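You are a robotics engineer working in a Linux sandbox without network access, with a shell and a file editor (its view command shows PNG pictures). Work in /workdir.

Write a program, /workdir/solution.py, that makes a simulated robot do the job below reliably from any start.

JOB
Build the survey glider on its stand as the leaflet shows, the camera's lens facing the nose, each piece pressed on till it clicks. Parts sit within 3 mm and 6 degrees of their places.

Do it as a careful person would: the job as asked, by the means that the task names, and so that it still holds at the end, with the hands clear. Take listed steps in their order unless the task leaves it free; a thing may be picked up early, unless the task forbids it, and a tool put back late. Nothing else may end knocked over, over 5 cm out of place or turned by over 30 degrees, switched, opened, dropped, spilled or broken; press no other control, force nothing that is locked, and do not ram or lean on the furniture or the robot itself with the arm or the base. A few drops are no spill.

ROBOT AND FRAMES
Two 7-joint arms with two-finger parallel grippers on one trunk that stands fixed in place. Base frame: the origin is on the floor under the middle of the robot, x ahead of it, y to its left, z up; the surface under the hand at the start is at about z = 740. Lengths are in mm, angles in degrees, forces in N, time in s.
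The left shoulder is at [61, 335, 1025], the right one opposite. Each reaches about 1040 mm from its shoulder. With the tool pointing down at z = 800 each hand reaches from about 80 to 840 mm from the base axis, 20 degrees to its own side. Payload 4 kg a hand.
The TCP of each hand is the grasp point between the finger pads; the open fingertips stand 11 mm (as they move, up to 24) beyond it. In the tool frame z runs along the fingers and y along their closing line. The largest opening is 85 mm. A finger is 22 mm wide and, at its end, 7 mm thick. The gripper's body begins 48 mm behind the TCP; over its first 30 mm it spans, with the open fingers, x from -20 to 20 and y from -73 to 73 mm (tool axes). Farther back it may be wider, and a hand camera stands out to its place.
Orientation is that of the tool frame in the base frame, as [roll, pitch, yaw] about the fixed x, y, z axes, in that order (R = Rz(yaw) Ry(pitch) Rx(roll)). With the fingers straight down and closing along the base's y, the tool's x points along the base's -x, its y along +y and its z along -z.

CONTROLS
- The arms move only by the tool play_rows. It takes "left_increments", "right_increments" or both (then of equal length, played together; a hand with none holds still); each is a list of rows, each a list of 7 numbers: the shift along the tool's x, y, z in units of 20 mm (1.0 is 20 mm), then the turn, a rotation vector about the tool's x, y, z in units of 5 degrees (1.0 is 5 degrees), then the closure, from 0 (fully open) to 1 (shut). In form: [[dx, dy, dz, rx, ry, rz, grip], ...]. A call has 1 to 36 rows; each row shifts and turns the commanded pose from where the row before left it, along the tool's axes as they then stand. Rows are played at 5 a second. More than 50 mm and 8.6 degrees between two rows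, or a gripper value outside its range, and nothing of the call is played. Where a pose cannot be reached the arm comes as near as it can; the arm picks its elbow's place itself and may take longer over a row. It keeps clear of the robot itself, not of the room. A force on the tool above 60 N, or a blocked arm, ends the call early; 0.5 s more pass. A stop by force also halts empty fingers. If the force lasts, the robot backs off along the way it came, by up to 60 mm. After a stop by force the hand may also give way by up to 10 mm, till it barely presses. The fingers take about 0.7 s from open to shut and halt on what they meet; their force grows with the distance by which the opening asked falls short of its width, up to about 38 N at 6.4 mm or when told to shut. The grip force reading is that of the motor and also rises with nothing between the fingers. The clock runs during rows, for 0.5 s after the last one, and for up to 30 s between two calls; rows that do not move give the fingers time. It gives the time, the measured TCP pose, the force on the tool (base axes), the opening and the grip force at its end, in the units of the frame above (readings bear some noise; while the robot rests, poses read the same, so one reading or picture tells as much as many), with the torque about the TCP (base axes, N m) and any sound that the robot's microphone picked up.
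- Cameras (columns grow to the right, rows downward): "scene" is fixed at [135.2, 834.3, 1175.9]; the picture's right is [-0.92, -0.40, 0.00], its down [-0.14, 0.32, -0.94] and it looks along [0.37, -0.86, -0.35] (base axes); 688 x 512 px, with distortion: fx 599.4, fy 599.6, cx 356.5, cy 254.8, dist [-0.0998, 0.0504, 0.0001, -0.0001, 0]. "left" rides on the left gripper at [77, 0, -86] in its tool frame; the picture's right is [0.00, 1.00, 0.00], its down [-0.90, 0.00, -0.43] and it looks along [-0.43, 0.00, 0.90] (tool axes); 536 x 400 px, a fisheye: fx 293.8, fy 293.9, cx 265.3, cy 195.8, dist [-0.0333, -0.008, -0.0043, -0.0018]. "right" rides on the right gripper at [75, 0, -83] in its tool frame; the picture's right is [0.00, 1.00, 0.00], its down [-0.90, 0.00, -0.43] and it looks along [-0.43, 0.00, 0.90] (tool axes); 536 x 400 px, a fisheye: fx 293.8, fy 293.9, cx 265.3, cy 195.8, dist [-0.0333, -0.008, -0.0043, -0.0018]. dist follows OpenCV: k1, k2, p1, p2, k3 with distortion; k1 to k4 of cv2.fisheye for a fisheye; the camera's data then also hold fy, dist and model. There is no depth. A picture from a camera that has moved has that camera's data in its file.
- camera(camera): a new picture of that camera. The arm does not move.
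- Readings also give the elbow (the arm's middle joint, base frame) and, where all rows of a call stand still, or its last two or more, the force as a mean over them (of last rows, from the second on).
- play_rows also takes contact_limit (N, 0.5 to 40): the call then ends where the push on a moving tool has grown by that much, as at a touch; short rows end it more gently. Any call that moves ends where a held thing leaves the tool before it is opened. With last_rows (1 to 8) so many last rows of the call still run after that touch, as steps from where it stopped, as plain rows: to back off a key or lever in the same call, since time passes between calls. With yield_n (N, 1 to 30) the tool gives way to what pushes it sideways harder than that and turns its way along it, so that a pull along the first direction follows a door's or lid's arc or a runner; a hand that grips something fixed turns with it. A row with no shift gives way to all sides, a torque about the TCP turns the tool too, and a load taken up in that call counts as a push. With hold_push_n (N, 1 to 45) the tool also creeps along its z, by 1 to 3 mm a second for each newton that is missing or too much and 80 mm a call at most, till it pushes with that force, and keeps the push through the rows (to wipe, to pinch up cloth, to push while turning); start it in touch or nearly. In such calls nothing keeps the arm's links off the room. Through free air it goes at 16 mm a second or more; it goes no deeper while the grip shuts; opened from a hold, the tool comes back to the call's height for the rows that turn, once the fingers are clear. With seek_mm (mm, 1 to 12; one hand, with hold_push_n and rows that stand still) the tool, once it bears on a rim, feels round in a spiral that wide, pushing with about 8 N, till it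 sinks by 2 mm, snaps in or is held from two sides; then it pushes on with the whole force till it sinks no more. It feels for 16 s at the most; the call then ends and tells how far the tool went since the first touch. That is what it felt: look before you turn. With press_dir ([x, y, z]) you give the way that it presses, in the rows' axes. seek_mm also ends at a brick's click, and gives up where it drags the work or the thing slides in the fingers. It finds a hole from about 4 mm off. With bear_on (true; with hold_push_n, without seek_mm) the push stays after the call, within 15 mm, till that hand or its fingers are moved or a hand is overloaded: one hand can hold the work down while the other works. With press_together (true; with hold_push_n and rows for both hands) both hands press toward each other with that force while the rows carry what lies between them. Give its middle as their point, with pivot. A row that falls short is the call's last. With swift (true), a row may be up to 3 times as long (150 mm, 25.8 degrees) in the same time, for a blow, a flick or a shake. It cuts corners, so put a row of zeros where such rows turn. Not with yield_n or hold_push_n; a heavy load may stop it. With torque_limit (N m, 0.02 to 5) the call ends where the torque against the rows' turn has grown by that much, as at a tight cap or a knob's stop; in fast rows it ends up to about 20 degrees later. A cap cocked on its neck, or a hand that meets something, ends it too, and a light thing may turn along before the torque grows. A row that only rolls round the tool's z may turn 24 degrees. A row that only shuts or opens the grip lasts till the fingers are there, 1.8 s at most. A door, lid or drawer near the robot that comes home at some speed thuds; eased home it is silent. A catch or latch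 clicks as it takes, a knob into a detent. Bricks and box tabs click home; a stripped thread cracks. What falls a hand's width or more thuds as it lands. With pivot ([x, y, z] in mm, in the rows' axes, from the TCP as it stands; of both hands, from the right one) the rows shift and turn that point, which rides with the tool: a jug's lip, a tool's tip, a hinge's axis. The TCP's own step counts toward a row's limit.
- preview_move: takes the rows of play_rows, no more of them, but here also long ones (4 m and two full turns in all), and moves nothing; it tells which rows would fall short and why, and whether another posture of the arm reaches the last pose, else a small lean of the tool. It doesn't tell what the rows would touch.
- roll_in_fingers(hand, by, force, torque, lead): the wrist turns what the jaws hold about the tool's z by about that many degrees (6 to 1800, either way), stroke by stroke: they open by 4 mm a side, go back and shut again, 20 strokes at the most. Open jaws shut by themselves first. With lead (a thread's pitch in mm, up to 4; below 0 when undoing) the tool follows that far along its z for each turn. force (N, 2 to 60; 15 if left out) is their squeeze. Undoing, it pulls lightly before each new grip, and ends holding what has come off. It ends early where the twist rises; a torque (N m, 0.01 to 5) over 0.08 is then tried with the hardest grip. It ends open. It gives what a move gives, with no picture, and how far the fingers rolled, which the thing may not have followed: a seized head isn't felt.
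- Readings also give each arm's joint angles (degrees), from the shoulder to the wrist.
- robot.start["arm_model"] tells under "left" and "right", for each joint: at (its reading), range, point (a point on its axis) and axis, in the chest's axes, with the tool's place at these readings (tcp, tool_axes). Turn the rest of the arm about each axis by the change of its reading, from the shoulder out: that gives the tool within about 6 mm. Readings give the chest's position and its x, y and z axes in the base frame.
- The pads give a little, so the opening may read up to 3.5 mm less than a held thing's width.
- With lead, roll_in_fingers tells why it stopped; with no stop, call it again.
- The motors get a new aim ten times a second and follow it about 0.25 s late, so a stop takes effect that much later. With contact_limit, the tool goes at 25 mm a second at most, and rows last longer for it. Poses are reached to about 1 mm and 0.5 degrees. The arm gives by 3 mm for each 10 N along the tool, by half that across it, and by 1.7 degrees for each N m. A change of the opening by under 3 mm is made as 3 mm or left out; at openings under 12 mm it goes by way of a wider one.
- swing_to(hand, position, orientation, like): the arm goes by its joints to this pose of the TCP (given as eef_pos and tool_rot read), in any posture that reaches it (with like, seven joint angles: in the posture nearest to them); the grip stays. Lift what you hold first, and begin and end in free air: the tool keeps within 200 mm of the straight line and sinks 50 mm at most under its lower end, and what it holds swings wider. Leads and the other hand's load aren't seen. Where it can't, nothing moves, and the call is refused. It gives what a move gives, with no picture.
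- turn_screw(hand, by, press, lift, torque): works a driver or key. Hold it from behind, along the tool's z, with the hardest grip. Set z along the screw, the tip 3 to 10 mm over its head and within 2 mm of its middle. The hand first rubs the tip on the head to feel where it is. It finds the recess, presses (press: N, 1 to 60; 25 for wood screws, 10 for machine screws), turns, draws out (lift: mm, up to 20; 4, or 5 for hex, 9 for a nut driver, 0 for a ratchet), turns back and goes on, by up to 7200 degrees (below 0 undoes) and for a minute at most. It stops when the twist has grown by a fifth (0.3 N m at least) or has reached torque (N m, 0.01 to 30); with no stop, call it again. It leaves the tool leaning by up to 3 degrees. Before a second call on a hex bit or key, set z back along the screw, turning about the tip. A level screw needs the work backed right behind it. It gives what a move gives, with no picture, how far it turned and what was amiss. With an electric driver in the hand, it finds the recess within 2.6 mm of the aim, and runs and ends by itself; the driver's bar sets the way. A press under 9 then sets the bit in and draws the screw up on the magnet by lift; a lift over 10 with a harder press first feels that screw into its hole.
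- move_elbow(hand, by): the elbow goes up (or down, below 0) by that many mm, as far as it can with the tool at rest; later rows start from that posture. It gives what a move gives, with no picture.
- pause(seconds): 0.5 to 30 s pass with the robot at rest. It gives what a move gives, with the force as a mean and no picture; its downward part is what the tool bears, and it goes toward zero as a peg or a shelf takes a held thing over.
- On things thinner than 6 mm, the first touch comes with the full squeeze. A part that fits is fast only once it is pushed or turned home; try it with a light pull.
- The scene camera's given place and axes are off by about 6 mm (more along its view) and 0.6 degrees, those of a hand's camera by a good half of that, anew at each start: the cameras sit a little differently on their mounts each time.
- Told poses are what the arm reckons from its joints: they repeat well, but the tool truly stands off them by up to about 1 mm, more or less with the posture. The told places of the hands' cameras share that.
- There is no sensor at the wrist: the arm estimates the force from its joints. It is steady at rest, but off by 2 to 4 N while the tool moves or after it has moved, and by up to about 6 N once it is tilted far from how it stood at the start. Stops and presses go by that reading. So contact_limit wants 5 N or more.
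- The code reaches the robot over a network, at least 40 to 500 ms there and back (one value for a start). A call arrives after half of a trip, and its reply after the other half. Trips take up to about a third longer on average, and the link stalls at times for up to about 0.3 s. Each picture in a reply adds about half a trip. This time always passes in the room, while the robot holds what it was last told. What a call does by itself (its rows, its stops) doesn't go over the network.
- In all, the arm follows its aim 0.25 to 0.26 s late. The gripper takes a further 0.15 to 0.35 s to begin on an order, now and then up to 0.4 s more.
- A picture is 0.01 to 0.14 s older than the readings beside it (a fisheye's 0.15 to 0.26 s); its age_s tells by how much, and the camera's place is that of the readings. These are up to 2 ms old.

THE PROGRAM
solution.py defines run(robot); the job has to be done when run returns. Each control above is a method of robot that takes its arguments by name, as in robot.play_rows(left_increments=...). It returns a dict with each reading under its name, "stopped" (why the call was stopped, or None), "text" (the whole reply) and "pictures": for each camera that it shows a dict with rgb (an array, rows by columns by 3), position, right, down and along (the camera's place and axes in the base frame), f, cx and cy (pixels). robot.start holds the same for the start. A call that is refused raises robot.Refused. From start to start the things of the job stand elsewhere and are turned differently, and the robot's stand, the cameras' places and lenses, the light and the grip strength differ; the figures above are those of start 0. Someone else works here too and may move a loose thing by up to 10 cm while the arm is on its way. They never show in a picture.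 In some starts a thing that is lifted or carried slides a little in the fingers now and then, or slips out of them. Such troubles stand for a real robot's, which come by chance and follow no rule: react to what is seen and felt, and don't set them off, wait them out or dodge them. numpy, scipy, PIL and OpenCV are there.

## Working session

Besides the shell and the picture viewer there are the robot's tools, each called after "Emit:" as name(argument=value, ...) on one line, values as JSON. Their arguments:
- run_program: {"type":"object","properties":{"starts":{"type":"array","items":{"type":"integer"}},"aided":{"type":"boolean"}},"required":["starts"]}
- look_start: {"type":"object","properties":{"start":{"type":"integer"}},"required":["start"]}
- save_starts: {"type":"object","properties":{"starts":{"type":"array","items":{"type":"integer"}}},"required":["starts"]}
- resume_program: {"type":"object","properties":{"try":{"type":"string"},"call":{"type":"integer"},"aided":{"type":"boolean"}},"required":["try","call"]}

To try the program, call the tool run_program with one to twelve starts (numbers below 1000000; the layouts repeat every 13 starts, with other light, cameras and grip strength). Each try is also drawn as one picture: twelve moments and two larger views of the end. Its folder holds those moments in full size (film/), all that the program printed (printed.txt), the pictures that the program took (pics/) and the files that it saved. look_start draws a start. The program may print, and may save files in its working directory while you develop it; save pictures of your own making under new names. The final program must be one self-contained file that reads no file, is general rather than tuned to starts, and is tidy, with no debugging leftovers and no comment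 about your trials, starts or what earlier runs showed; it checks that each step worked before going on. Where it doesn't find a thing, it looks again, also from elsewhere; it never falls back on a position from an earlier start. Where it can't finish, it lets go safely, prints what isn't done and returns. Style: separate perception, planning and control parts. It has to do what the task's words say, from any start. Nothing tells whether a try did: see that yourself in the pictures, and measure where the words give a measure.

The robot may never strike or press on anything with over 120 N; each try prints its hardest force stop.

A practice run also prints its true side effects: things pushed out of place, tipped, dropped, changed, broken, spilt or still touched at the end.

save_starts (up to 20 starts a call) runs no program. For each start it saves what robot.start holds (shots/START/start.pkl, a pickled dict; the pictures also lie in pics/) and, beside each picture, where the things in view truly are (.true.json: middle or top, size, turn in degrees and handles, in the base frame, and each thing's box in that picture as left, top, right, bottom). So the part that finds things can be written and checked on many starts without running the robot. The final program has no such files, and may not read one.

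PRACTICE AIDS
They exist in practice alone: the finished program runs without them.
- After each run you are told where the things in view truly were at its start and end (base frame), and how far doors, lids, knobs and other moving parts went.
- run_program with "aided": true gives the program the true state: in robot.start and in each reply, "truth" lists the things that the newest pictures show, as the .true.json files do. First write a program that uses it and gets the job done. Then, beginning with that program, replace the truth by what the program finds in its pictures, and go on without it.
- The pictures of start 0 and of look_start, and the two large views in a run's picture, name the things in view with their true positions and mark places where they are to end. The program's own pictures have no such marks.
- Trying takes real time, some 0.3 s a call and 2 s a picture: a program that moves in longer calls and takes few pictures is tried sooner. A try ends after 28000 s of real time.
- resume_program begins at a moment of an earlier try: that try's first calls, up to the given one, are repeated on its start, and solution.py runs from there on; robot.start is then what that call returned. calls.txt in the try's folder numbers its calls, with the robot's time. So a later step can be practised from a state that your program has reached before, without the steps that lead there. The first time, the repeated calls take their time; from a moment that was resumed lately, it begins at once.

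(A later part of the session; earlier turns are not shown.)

```bash
cd /workdir && head -c 28000 src/g_job.py
```

```text
# ======================================================================================================
# The job
# ======================================================================================================

SURVEY_STATIONS = [(560, 340), (450, 220), (570, 100), (440, -10)]


class GiveUp(Exception):
    """The job can't be finished."""


class Mover:
    """Takes the hands through the scene."""

    def __init__(self, robot):
        self.rig = Rig(robot)
        self.eyes, self.scene = Eyes(self.rig), Scene(self.rig)

    def holds(self, hand):
        return bool(self.scene.hold) and self.scene.hold.hand == hand

    def go(self, hand, goal, step=40.0, **options):
        """One straight move, which has to arrive, and with the held piece."""
        arrived = self.rig.move(hand, goal, step, **options)
        if self.scene.hold and self.rig.opening(self.scene.hold.hand) < 1.5:
            raise Slip("the fingers are empty")
        if not arrived:
            raise Mishap(f"the {hand} hand did not get where it should")

    @contextlib.contextmanager
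    def attempt(self, hand, tool):
        """Notes a setback at this pose if what it encloses fails, other than by a slip."""
        try:
            yield
        except Mishap as mishap:
            self.scene.setbacks += [] if isinstance(mishap, Slip) else [(hand, tool)]
            raise

    def route(self, hand, goal, opening=0.0):
        """The legs of a clear way to a pose that the arm can follow, or None."""
        self.rig.lift_elbow(hand)
        ways = routes(self.scene, hand, goal, max(self.rig.opening(hand), opening))
        return next((legs for legs in itertools.islice(ways, 3) if self.rig.can_go(hand, legs)), None)

    def travel(self, hand, goal, opening=0.0, legs=None):
        """Goes to a pose by a clear way, and brings empty fingers to an opening."""
        rig, scene, widest = self.rig, self.scene, gripper(max(self.rig.opening(hand), opening))
        with self.attempt(hand, goal):
            legs = legs or self.route(hand, goal, opening)
            for which in (other(hand), hand):
                if not legs and not self.parked(which) and (which == hand or not self.holds(which)):
                    self.park(which)
                    legs = self.route(hand, goal, opening)
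            if not legs:
                raise Mishap(f"there is no clear way for the {hand} hand")
            for leg, roll in legs:
                if opening and gap(widest, rig.tool(hand), scene.obstacles() + scene.hand(other(hand))) > 8:
                    rig.order_opening(hand, opening)
                self.go(hand, leg, 20 if self.holds(hand) else 40, roll=roll)
                rig.lift_elbow(hand)
        if opening and abs(rig.opening(hand) - opening) > 4:
            rig.set_opening(hand, opening)

    def parked(self, hand):
        return apart(self.rig.tool(hand), home(hand))[0] < 15

    def park(self, hand):
        """Takes a hand home, and its arm back to the easy posture."""
        rig = self.rig
        if not self.parked(hand):
            legs = self.route(hand, home(hand)) or next(routes(self.scene, hand, home(hand), rig.opening(hand)), [])
            for leg, roll in legs:
                if not rig.move(hand, leg, roll=roll):
                    break
                rig.lift_elbow(hand)
            self.rise(hand, 1030)
        if not self.parked(hand) or np.abs(rig.joints(hand) - posture(hand, home(hand)).joints).max() > 45:
            rig.swing(hand, home(hand))
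        if not self.parked(hand):
            raise Mishap(f"the {hand} hand can't get home")

    def rise(self, hand, height):
        tool = self.rig.tool(hand)
        if tool[2, 3] < height - 5:
            self.rig.move(hand, shift(Z * (height - tool[2, 3])) @ tool)


class Finder(Mover):
    """Finds out where things are, and keeps track of them."""

    def __init__(self, robot):
        super().__init__(robot)
        self.false_finds, self.last_sighting, self.searched = [], np.zeros(3), False

    def lose(self, piece, last_place):
        piece.place, self.last_sighting, self.searched = None, last_place[:3, 3], False

    def survey(self):
        """Brings the hands home, calibrates the cameras and finds the board, the leaflet and the kit."""
        rig, eyes, scene = self.rig, self.eyes, self.scene
        views = {hand: [eyes.view(hand, rig.reading["pictures"][hand])] for hand in SIDE}
        for hand in SIDE:
            self.rise(hand, 1070)
        for hand in ("right", "left", "right"):
            if not self.parked(hand) and not rig.swing(hand, home(hand)):
                rig.move(hand, home(hand))
        for aside in (0, 70):
            for hand in SIDE:
                for x, y in SURVEY_STATIONS:
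                    rig.move(hand, pose(home(hand)[:3, :3], (x - aside, (y + aside) * SIDE[hand], 1040 + aside / 2)))
                    views[hand].append(eyes.view(hand))
                rig.move(hand, home(hand))
            scene.board = eyes.calibrate(views)
            if scene.board is not None:
                scene.leaflet = find_leaflet(views["left"] + views["right"], scene.board)
                return self.identify(views["left"] + views["right"], 0.42)
        raise GiveUp("the board is nowhere to be seen")

    def identify(self, views, least_support):
        """Looks for the stand and the pieces, where these are missing, in some views."""
        scene = self.scene
        if scene.base is None:
            for _, stand_body in discover([STAND], views, scene.things(), scene.board):
                bodies = [glider_body(scene.built, stand_body.place @ twin) for twin in STAND.twins]
                for body in bodies:
                    fit([body], best_views(views, body.shape, body.place), scene.surroundings())
                best = max(bodies, key=lambda body: body.evidence)
                scene.base = best.place if best.support > least_support - 0.1 else None
        for _, group in itertools.groupby(scene.missing(), lambda piece: piece.kind.colour):
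            group = list(group)
            for kind, body in discover([piece.kind for piece in group], views, scene.things() + self.false_finds, scene.board):
                if body.support > least_support:
                    scene.locate(next(piece for piece in group if piece.kind is kind and piece.place is None), body.place)

    def search(self):
        """Looks for what is missing from more and more places, first near where it was last seen."""
        scene, views, self.searched = self.scene, [], True
        for height, spots in ((260, ((50, 310), (-40, 190), (50, 70), (-40, -40))),
                              (190, ((-70, 330), (70, 210), (-70, 90), (70, -30), (-30, -190)))):
            stations = [(hand, pose(home(hand)[:3, :3], np.minimum(apply(scene.board, (x, y * SIDE[hand], height)), (620, 999, 1040))))
                        for hand in SIDE for x, y in spots]
            stations.sort(key=lambda station: np.linalg.norm(apply(station[1], (-60, 0, height)) - self.last_sighting))
            for index, (hand, tool) in enumerate(stations):
                if scene.base is not None and not scene.missing():
                    return
                self.park(other(hand))
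                if not self.holds(hand) and (legs := self.route(hand, tool, FULL_OPENING)):
                    self.travel(hand, tool, FULL_OPENING, legs)
                    views.append(self.eyes.view(hand))
                if index == len(stations) - 1:
                    self.identify(views, 0.42)
                elif len(views) > 1:
                    self.identify(views[-5:], 0.62)
        if self.false_finds:
            self.false_finds = []
            self.identify(views, 0.42)

    def track(self, target, views):
        """Measures a lying piece and its neighbours again. Raises a Mishap if one of them is no longer there."""
        scene, expected = self.scene, target.place
        near = [piece for piece in scene.loose if piece.place is not None
                and gap(piece.kind.shape, piece.place, [(target.kind.shape, expected)], 60) < 60]
        for piece in sorted(near, key=lambda piece: piece is not target):
            things = scene.things(but=[piece])
            body = remeasure(piece.kind, piece.place, views, things)
            support = min(body.support, support_in(body, views[-1]) + 0.1)
            if support > (piece.kind.fair_support if piece is target else 0.8) and body.seen > 60:
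                scene.locate(piece, brought_to_rest(piece.kind, body, views[-1], scene.board, things))
            elif piece is target or support < 0.25 and body.seen > 150:
                self.lose(piece, piece.place)
                self.identify(views[-1:], 0.55)
                if piece.place is None:
                    self.false_finds += [(piece.kind.shape, expected)] if piece is target and support < 0.35 else []
                    raise Mishap(f"the {piece.kind.name} is no longer where it was seen")

    def sight_glider(self, views, in_the_way):
        """Measures the glider in a view from each hand, and with it how far the second arm disagrees with the first."""
        scene = self.scene
        glider = glider_body(scene.built, scene.base)
        fit([glider], views, scene.surroundings() + [in_the_way], (12, 6, 3, 2), [(views[1:], OTHER_ARM_SLACK)])
        scene.base = glider.place if glider.support > 0.25 else None
        if scene.base is None:
            raise Mishap("the stand is no longer where it was seen")

    def sight_held(self, *hands, with_glider=False):
        """Measures the held piece, and the glider if asked, with these hands' cameras.

        Gives the piece's pose as the first of these hands has to take it, since the arms don't quite agree.
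        """
        scene, hold, views = self.scene, self.scene.hold, [self.eyes.view(hand) for hand in hands]
        kind, own = hold.piece.kind, views[hands.index(hold.hand)]
        if with_glider:
            self.sight_glider(views, (kind.shape, own.tool @ hold.inside))
        body, inside = held_body(kind, hold.inside, own, views, scene.things(), [] if with_glider else views[1:])
        backwards = kind is LONG_PIN and len(views) > 1 and not hold.passed and is_reversed(body, scene.things())
        if body.support > 0.3:
            hold.inside = end_over_end(kind, inside) if backwards else inside
        if backwards or body.support <= 0.3:
            hold.doubtful = True
            raise Mishap(f"the {kind.name} doesn't sit in the fingers as it should")
        return body.place

    def sight_seated(self, step, seat, hand):
        """The pose in the beam's frame of a piece that has been let go on its seat, or None if it isn't there."""
        scene, views = self.scene, [self.eyes.view(hand), self.eyes.view(other(hand))]
        self.sight_glider(views, (step.kind.shape, scene.base @ seat))
        body = seated_body(step, scene.base @ seat, views, scene.things())
        return inverse(scene.base) @ body.place if body.support > 0.4 else None


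@dataclass
class Placing:
    """A piece that has been brought to its seat, and is not yet known to sit there; heard counts the sounds before."""
    hold: Hold
    seat: np.ndarray
    heard: int


class Builder(Finder):
    """Builds the glider."""

    def __init__(self, robot):
        super().__init__(robot)
        self.moved_aside, self.placing = [], None

    def build(self):
        self.survey()
        while self.scene.to_do:
            self.carry_out(self.scene.to_do[0])

    def carry_out(self, step):
        """Does whatever brings a step nearer, in the scene as it is, till its piece is seated."""
        scene, mishaps = self.scene, 0
        for _ in range(40):
            try:
                self.advance(step)
            except Mishap as mishap:
                print(f"{step.name}: {mishap}")
                mishaps += 1
                self.recover(mishap, start_afresh=mishaps % 3 == 0)
            if step not in scene.to_do:
                return print(f"{step.name}: done")
            if mishaps > 9:
                break
        raise GiveUp(f"{step.name}: too many tries")

    def advance(self, step):
        scene, hold, planner = self.scene, self.scene.hold, StepPlanner(self.scene, step)
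        if scene.base is None:
            self.search()
        if scene.base is None:
            raise GiveUp("the stand is nowhere to be seen")
        if not hold:
            return self.confirm(step) if self.placing else self.fetch(step)
        self.placing = None
        use = hold.grip.use if hold.piece.kind is step.kind and not hold.doubtful else SHIFTING
        if use == PRESSING and (seating := planner.seating(hold.hand, hold.inside, hold.grip.width)):
            return self.seat(step, seating.seat)
        near = self.rig.tool(hold.hand)[:3, 3]
        if use != SHIFTING and (meeting := planner.meeting(hold.hand, hold.inside, hold.grip.width, near)):
            return self.hand_over(meeting)
        return self.put_down()

    def recover(self, mishap, start_afresh):
        """Takes the empty hands home. To start afresh, a held piece is taken there too, and then put down."""
        scene = self.scene
        if scene.hold and isinstance(mishap, Slip):
            self.lose(scene.hold.piece, self.rig.tool(scene.hold.hand))
            scene.hold = None
        if scene.hold and start_afresh:
            scene.hold.doubtful = True
        for hand in sorted(SIDE, key=self.holds):
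            if start_afresh or not self.holds(hand):
                with contextlib.suppress(Mishap):
                    self.park(hand)

    def fetch(self, step):
        """Picks up a piece for a step, or first moves aside one that is or would be in the way."""
        scene, planner = self.scene, StepPlanner(self.scene, step)
        needed = all(piece.place is None for piece in scene.loose if piece.kind is step.kind)
        if scene.missing() and (needed or not self.searched):
            self.search()
        lying = [piece for piece in scene.loose if piece.place is not None]
        wanted = [piece for piece in lying if piece.kind is step.kind]
        if not wanted:
            raise GiveUp(f"the {step.kind.name} is nowhere to be seen")
        movable = [piece for piece in lying if piece not in self.moved_aside]
        aside = overshadowed(scene, step, [piece for piece in movable if piece not in wanted])
        fallen = [piece for piece in wanted if gap(piece.kind.shape, piece.place, scene.glider()) < 3]
        plan = None if aside else planner.pick(fallen) or planner.pick(wanted)
        if not aside and (not plan or plan.cost > NUDGING_COST):
            aside = blocking(scene, wanted, movable)
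        if aside:
            self.take(plan_pick(scene, [aside]))
            if scene.hold:
                self.moved_aside.append(aside)
                self.put_down()
        elif plan:
            self.take(plan, planner.sequel)
        else:
            for piece in wanted:
                self.lose(piece, piece.place)
            raise Mishap(f"the fingers can't get at the {step.kind.name}")

    def take(self, plan, sequel=None):
        """Looks at a lying piece from near by, grips it and lifts it; or leaves it, if it lies worse than thought."""
        scene, rig, hand, piece = self.scene, self.rig, plan.hand, plan.piece
        whole_cost, own_cost, views = plan.cost, approach(scene, hand, piece, plan.grasp).cost, []
        self.park(other(hand))
        self.travel(hand, lookout(scene, hand, plan), FULL_OPENING)
        for _ in range(3):
            views = views[-1:] + [self.eyes.view(hand)]
            self.track(piece, views)
            plan = approach(scene, hand, piece, plan.grasp)
            if not plan or plan.cost > own_cost + 1:
                if not (plan := plan_pick(scene, [piece], [hand], whole_cost + 4, sequel)):
                    return
                own_cost = approach(scene, hand, piece, plan.grasp).cost
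            if len(views) > 1 and on_line(rig.tool(hand), plan.tool) and abs(rig.opening(hand) - plan.opening) < 4:
                break
            self.travel(hand, backed_off(plan.tool, plan.opening, scene.things()), plan.opening)
        self.close_on(hand, piece.kind, plan.tool, plan.grasp.grip.width)
        scene.hold = Hold(hand, piece, gripped(plan.grasp, inverse(rig.tool(hand)) @ piece.place), plan.grasp.grip)
        piece.place, self.false_finds = None, []
        self.go(hand, way_out(scene, hand), 15)
        self.sight_held(hand)

    def close_on(self, hand, kind, tool, width):
        """Goes in gently and grips. Backs out again if the fingers meet something, or don't find that width."""
        rig, start, opening = self.rig, self.rig.tool(hand), self.rig.opening(hand)
        if rig.move(hand, tool, 12, contact_limit=10):
            with contextlib.suppress(Slip):
                rig.set_opening(hand, 0)
                if 0.94 * width < rig.opening(hand) < width + 4:
                    return
            rig.set_opening(hand, opening)
        rig.move(hand, start, 15)
        self.scene.setbacks.append((hand, tool))
        raise Mishap(f"the fingers did not get hold of the {kind.name}")

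    def let_go(self, hand, width, things):
        """Opens the fingers a little, and draws them back till they are clear of these things."""
        self.rig.set_opening(hand, width + 11)
        self.go(hand, backed_off(self.rig.tool(hand), width + 11, things), 20)

    def hand_over(self, meeting):
        """Holds the piece out, and has the other hand take it."""
        scene, rig, hold, grasp = self.scene, self.rig, self.scene.hold, meeting.grasp
        giver, taker, kind, opening = hold.hand, other(hold.hand), hold.piece.kind, grasp.grip.width + 14
        self.travel(giver, meeting.place @ inverse(hold.inside))
        place = rig.tool(giver) @ hold.inside
        for _ in range(3):
            self.travel(taker, backed_off(place @ grasp.tool, opening, scene.hand(giver)), opening)
            place = self.sight_held(taker, giver)
            if on_line(rig.tool(taker), place @ grasp.tool):
                break
        if min(gap(gripper(o), grasp.tool, [(gripper(hold.grip.width), inverse(hold.inside))])
               for o in (grasp.grip.width, opening)) < 1:
            raise Mishap(f"the {kind.name} has shifted in the fingers")
        self.close_on(taker, kind, place @ grasp.tool, grasp.grip.width)
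        scene.hold = Hold(taker, hold.piece, gripped(grasp, inverse(rig.tool(taker)) @ place), grasp.grip, True)
        self.let_go(giver, hold.grip.width, scene.hand(taker))
        self.sight_held(taker, giver)

    def put_down(self):
        """Lays the held piece on a free spot of the board."""
        scene, rig, hold = self.scene, self.rig, self.scene.hold
        self.park(other(hold.hand))
        place = plan_put_down(scene)
        if place is None:
            raise GiveUp(f"there is no room to put the {hold.piece.kind.name} down")
        tool = place @ inverse(hold.inside)
        tool = shift(Z * max(0, -gap(gripper(hold.grip.width), tool, [(GROUND, scene.board)]))) @ tool
        self.travel(hold.hand, shift(Z * (40 if hold.doubtful else 20)) @ tool)
        rig.move(hold.hand, shift(-Z) @ tool, 6, contact_limit=6)
        hold.piece.place, scene.hold = place, None
        self.let_go(hold.hand, hold.grip.width, scene.things())

    def seat(self, step, seat):
        """Brings the held piece to its seat, presses it on and lets go."""
        scene, rig, hold = self.scene, self.rig, self.scene.hold
        free, above = other(hold.hand), self.over(seat, step.stroke + 18)
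        if SIDE[free] * (rig.tool(free) - above)[1, 3] < 40:
            self.park(free)
        self.travel(hold.hand, above)
        self.placing = Placing(hold, seat, len(rig.sounds))
        self.watch(free, apply(scene.base @ seat, Z * (step.stroke + 5)))
        with self.attempt(hold.hand, self.over(seat, 0)):
            self.insert(step, seat)
        self.release()

    def release(self):
        scene, hold = self.scene, self.scene.hold
        place, scene.hold = self.rig.tool(hold.hand) @ hold.inside, None
        self.let_go(hold.hand, hold.grip.width, scene.things() + [(hold.piece.kind.shape, place)])

    def clicked(self):
        """Whether the piece that is being placed has snapped on, and has not popped off again."""
        return self.rig.sounds[self.placing.heard:][-1:] == ["snap"]

    def confirm(self, step):
        """Makes sure that a piece which has been let go has clicked and sits where it should; else presses it again."""
        scene, rig, hold, seat = self.scene, self.rig, self.placing.hold, self.placing.seat
        hand, grasp, holds_fast = hold.hand, nearest_grasp(hold).tool, False
        if self.parked(hand):
            self.travel(hand, shift(Z * (step.stroke + 50)) @ scene.base @ seat @ grasp, hold.grip.width + 11)
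            self.watch(other(hand), apply(scene.base @ seat, Z * 20))
        for presses in range(5):
            place = self.sight_seated(step, seat, hand)
            if place is None or np.linalg.norm((place - seat)[:2, 3]) > 6 or apart(place, seat)[1] > 20:
                self.placing = None
                self.lose(hold.piece, scene.base @ seat)
                raise Mishap(f"the {step.kind.name} is not on its seat")
            error = offset(seat, place)
            askew = np.linalg.norm((offset(seat, place, step.kind.shape.centre) - error)[:2])
            in_place = np.linalg.norm(error[:2]) < 4.5 and error[2] < 2.5 and np.linalg.norm(error[3:]) < 5
            if in_place and (askew < 2.2 or presses > 1) and (self.clicked() or holds_fast):
                self.placing = None
                return scene.mark_done(step, hold.piece, seat)
            if presses < 4:
                place = scene.base @ pose(seat[:3, :3], place[:3, 3])
                self.close_on(hand, step.kind, place @ grasp, hold.grip.width)
                scene.hold = replace(hold, inside=inverse(rig.tool(hand)) @ place)
                if presses == 3 and not self.clicked():
                    holds_fast = self.try_pull(step, seat, error[2])
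                rig.push_down(hand, max(error[2], 0))
                self.release()
        raise Mishap(f"the {step.kind.name} does not go home")

    def try_pull(self, step, seat, height):
        """Pulls lightly at a piece that has not clicked. If it is loose, it may be the wrong way round: it is taken off."""
        rig, hold = self.rig, self.scene.hold
        start = rig.tool(hold.hand)
        rig.move(hold.hand, shift(Z * 9) @ start, 3, contact_limit=10)
        if self.height_over(seat) < height + 4:
            return rig.move(hold.hand, start, 3)
        hold.doubtful = True
        self.go(hold.hand, self.over(seat, step.stroke + 15), 6)
        raise Mishap(f"the {step.kind.name} does not click")

    def over(self, seat, height):
        """The tool's pose that has the held piece at a height over its seat."""
        return self.scene.base @ shift(Z * height) @ seat @ inverse(self.scene.hold.inside)

    def watch(self, hand, point):
        """Brings the free hand to where its camera sees a point from the side; if it can't, it looks on from home."""
        other_eye = apply(self.rig.tool(other(hand)), self.eyes.mount[other(hand)][:3, 3])
        for _ in range(2):
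            for _ in range(4):
                tool = next(viewpoints(self.scene, hand, self.eyes.mount[hand], point, other_eye), home(hand))
                if legs := self.route(hand, tool, FULL_OPENING):
                    return self.travel(hand, tool, FULL_OPENING, legs)
                self.scene.setbacks.append((hand, tool))
            self.park(hand)

    def insert(self, step, seat):
        """Lines the held piece up and presses, till it has gone on."""
        rig, hand = self.rig, self.scene.hold.hand
        for seek in (3, 5, 7):
            for height in (9, 4):
                self.height_over(seat)
                self.go(hand, self.over(shift(Y * step.aside) @ seat, step.stroke + height), 6)
            rig.feel_in(hand, seek)
            if self.clicked():
                return
            if (height := self.height_over(seat)) < step.stroke - 5:
                return self.push_home(step, seat, height)
            self.go(hand, shift(Z * 16) @ rig.tool(hand), 8)
        raise Mishap(f"the {step.kind.name} does not go on")

    def push_home(self, step, seat, height):
        """Eases a piece that has gone on without a click, sets it straight and pushes again."""
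        hand = self.scene.hold.hand
        for aside in (2 * step.aside, 3 * step.aside):
            self.rig.move(hand, self.over(shift(Y * aside * (height > 3)) @ seat, height + 2), 4)
            self.rig.push_down(hand, height + 2)
            if self.clicked() or (height := self.height_over(seat)) < 3:
                return

    def height_over(self, seat):
        """Measures the held piece and the glider with both cameras; gives the piece's height over its seat."""
        hand = self.scene.hold.hand
        place = self.sight_held(hand, other(hand), with_glider=True)
        return (inverse(self.scene.base) @ place - seat)[2, 3]

    def withdraw(self):
        """Puts down what is still held, and takes the hands clear."""
        if self.scene.hold and self.scene.base is not None:
            with contextlib.suppress(Mishap, GiveUp):
                self.put_down()
        for hand in SIDE if self.scene.leaflet is not None else ():
            with contextlib.suppress(Mishap):
                self.park(hand)


def run(robot):
    builder = Builder(robot)
    try:
        builder.build()
    except GiveUp as reason:
        print(f"Stopping: {reason}.")
    builder.withdraw()
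    left = [step.name for step in builder.scene.to_do]
    print("Not done: " + ", ".join(left) + "." if left else "The glider is built.")
```

```bash
cd /workdir && tail -c +28001 src/g_job.py
```

```text
(no output)
```

```bash
cd /workdir && cp -r src dev/backups/src_2215 && awk 'length>120{print FILENAME":"FNR": "$0}' src/*.py; cat dev/sub.py
```

```text
src/b_models.py:59:     return [(front, y, 2.4), (front, y, 0.55 * top + 0.5), (front + 0.15 * chord, y, top), (front + 0.4 * chord, y, top),
src/b_models.py:79:     holes = [Solid("hole", prism(circle(6.8, (x, 0), 12), z, z + 0.4), 4) for x in (-40, -20, 0, 60, 80) for z in (0, 18.7)]
src/b_models.py:115: LEAFLET = Shape([Solid("white", [(x, y, z) for y in (-210, 210) for x, z in ((0, 8), (2, 8), (148, 265), (150, 265))], 8),
src/c2_search.py:45:         _, score, _, at = cv2.minMaxLoc(cv2.matchTemplate(green, (2.0 * inside - near).astype(np.float32), cv2.TM_CCORR))
src/c2_search.py:47:     board = Body(Shape(BOARD.solids + RACK.solids), max(tried, key=lambda entry: entry[0])[1], (30, 30, 0.01, 0.01, 0.01, 10))
src/c_vision.py:243:         return self.trust * np.minimum(self.length / 3, 1.5) / ((1 + (self.misses() / spread) ** 2) * (0.3 + spread)) ** 2
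src/c_vision.py:260:                 stiffness = [np.kron(np.eye(2), b.axes) / np.square(b.slack) @ np.kron(np.eye(2), b.axes.T) for b in bodies]
src/c_vision.py:265:                     + [offset(np.eye(4), mount @ inverse(members[0].mount)) for mount, (members, _) in zip(mounts, loose)])
src/d_arms.py:52:     common = max(0, (span - 690) / 41, (330 - span) / 65, (rise - 78) / 20, (32 - usual[5]) / 20, (abs(usual[6]) - 115) / 40)
src/d_arms.py:60:     rotations = list(itertools.accumulate(Rotation.from_rotvec(JOINT_AXES * np.radians(joints)[:, None]).as_matrix(), np.dot))
src/d_arms.py:72:         return np.r_[JOINT_LIMITS - np.abs(joints), joints[3] - 12, np.abs(joints[[1, 5]]) - 8, (SIDEWAYS_ROOM + 20 - elbow[1]) / 5,
src/e_plan.py:68:                 *[(piece.kind.shape, piece.place) for piece in self.loose if piece.place is not None and piece not in but]]
src/e_plan.py:226:     return next((at for at in poses if posture(hand, at).strain < 0.85 and gap(gripper(FULL_OPENING), at, scene.obstacles()) > 12),
src/e_plan.py:268:                 rooms = [min(gap(gripper(opening), shift(Z * height) @ tool, obstacles, 4) for opening in (width, width + 10))
src/e_plan.py:306:         points = [apply(self.scene.board, (x, y, z)) for x in (-50, 20) for y in (-240, -170, 170, 240) for z in (100, 150, 210)]
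src/e_plan.py:309:                    for point in points for swing in (0, 25, -25, 50, -50) for pitch in (0, 20, 45) for roll in (0, 15, -15)]
src/e_plan.py:331:             meeting = not seating and grasp.grip.use != SHIFTING and self.meeting(hand, inverse(grasp.tool), grasp.grip.width, near)
src/f_control.py:146:         hands = [(fingers(rig.opening(hand)), rig.tool(hand)), (gripper(rig.opening(other(hand))), rig.tool(other(hand)))]
src/g_job.py:133:             for kind, body in discover([piece.kind for piece in group], views, scene.things() + self.false_finds, scene.board):
src/g_job.py:135:                     scene.locate(next(piece for piece in group if piece.kind is kind and piece.place is None), body.place)
src/g_job.py:142:             stations = [(hand, pose(home(hand)[:3, :3], np.minimum(apply(scene.board, (x, y * SIDE[hand], height)), (620, 999, 1040))))
src/g_job.py:433:         """Pulls lightly at a piece that has not clicked. If it is loose, it may be the wrong way round: it is taken off."""
def sub(f,a,b,n=1):
    f=f if '/' in f else f'/workdir/src/{f}.py'
    s=open(f).read(); assert s.count(a)>=1,(f,a[:60]); assert n==0 or s.count(a)==1,('many',f,a[:60]); open(f,'w').write(s.replace(a,b))
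```

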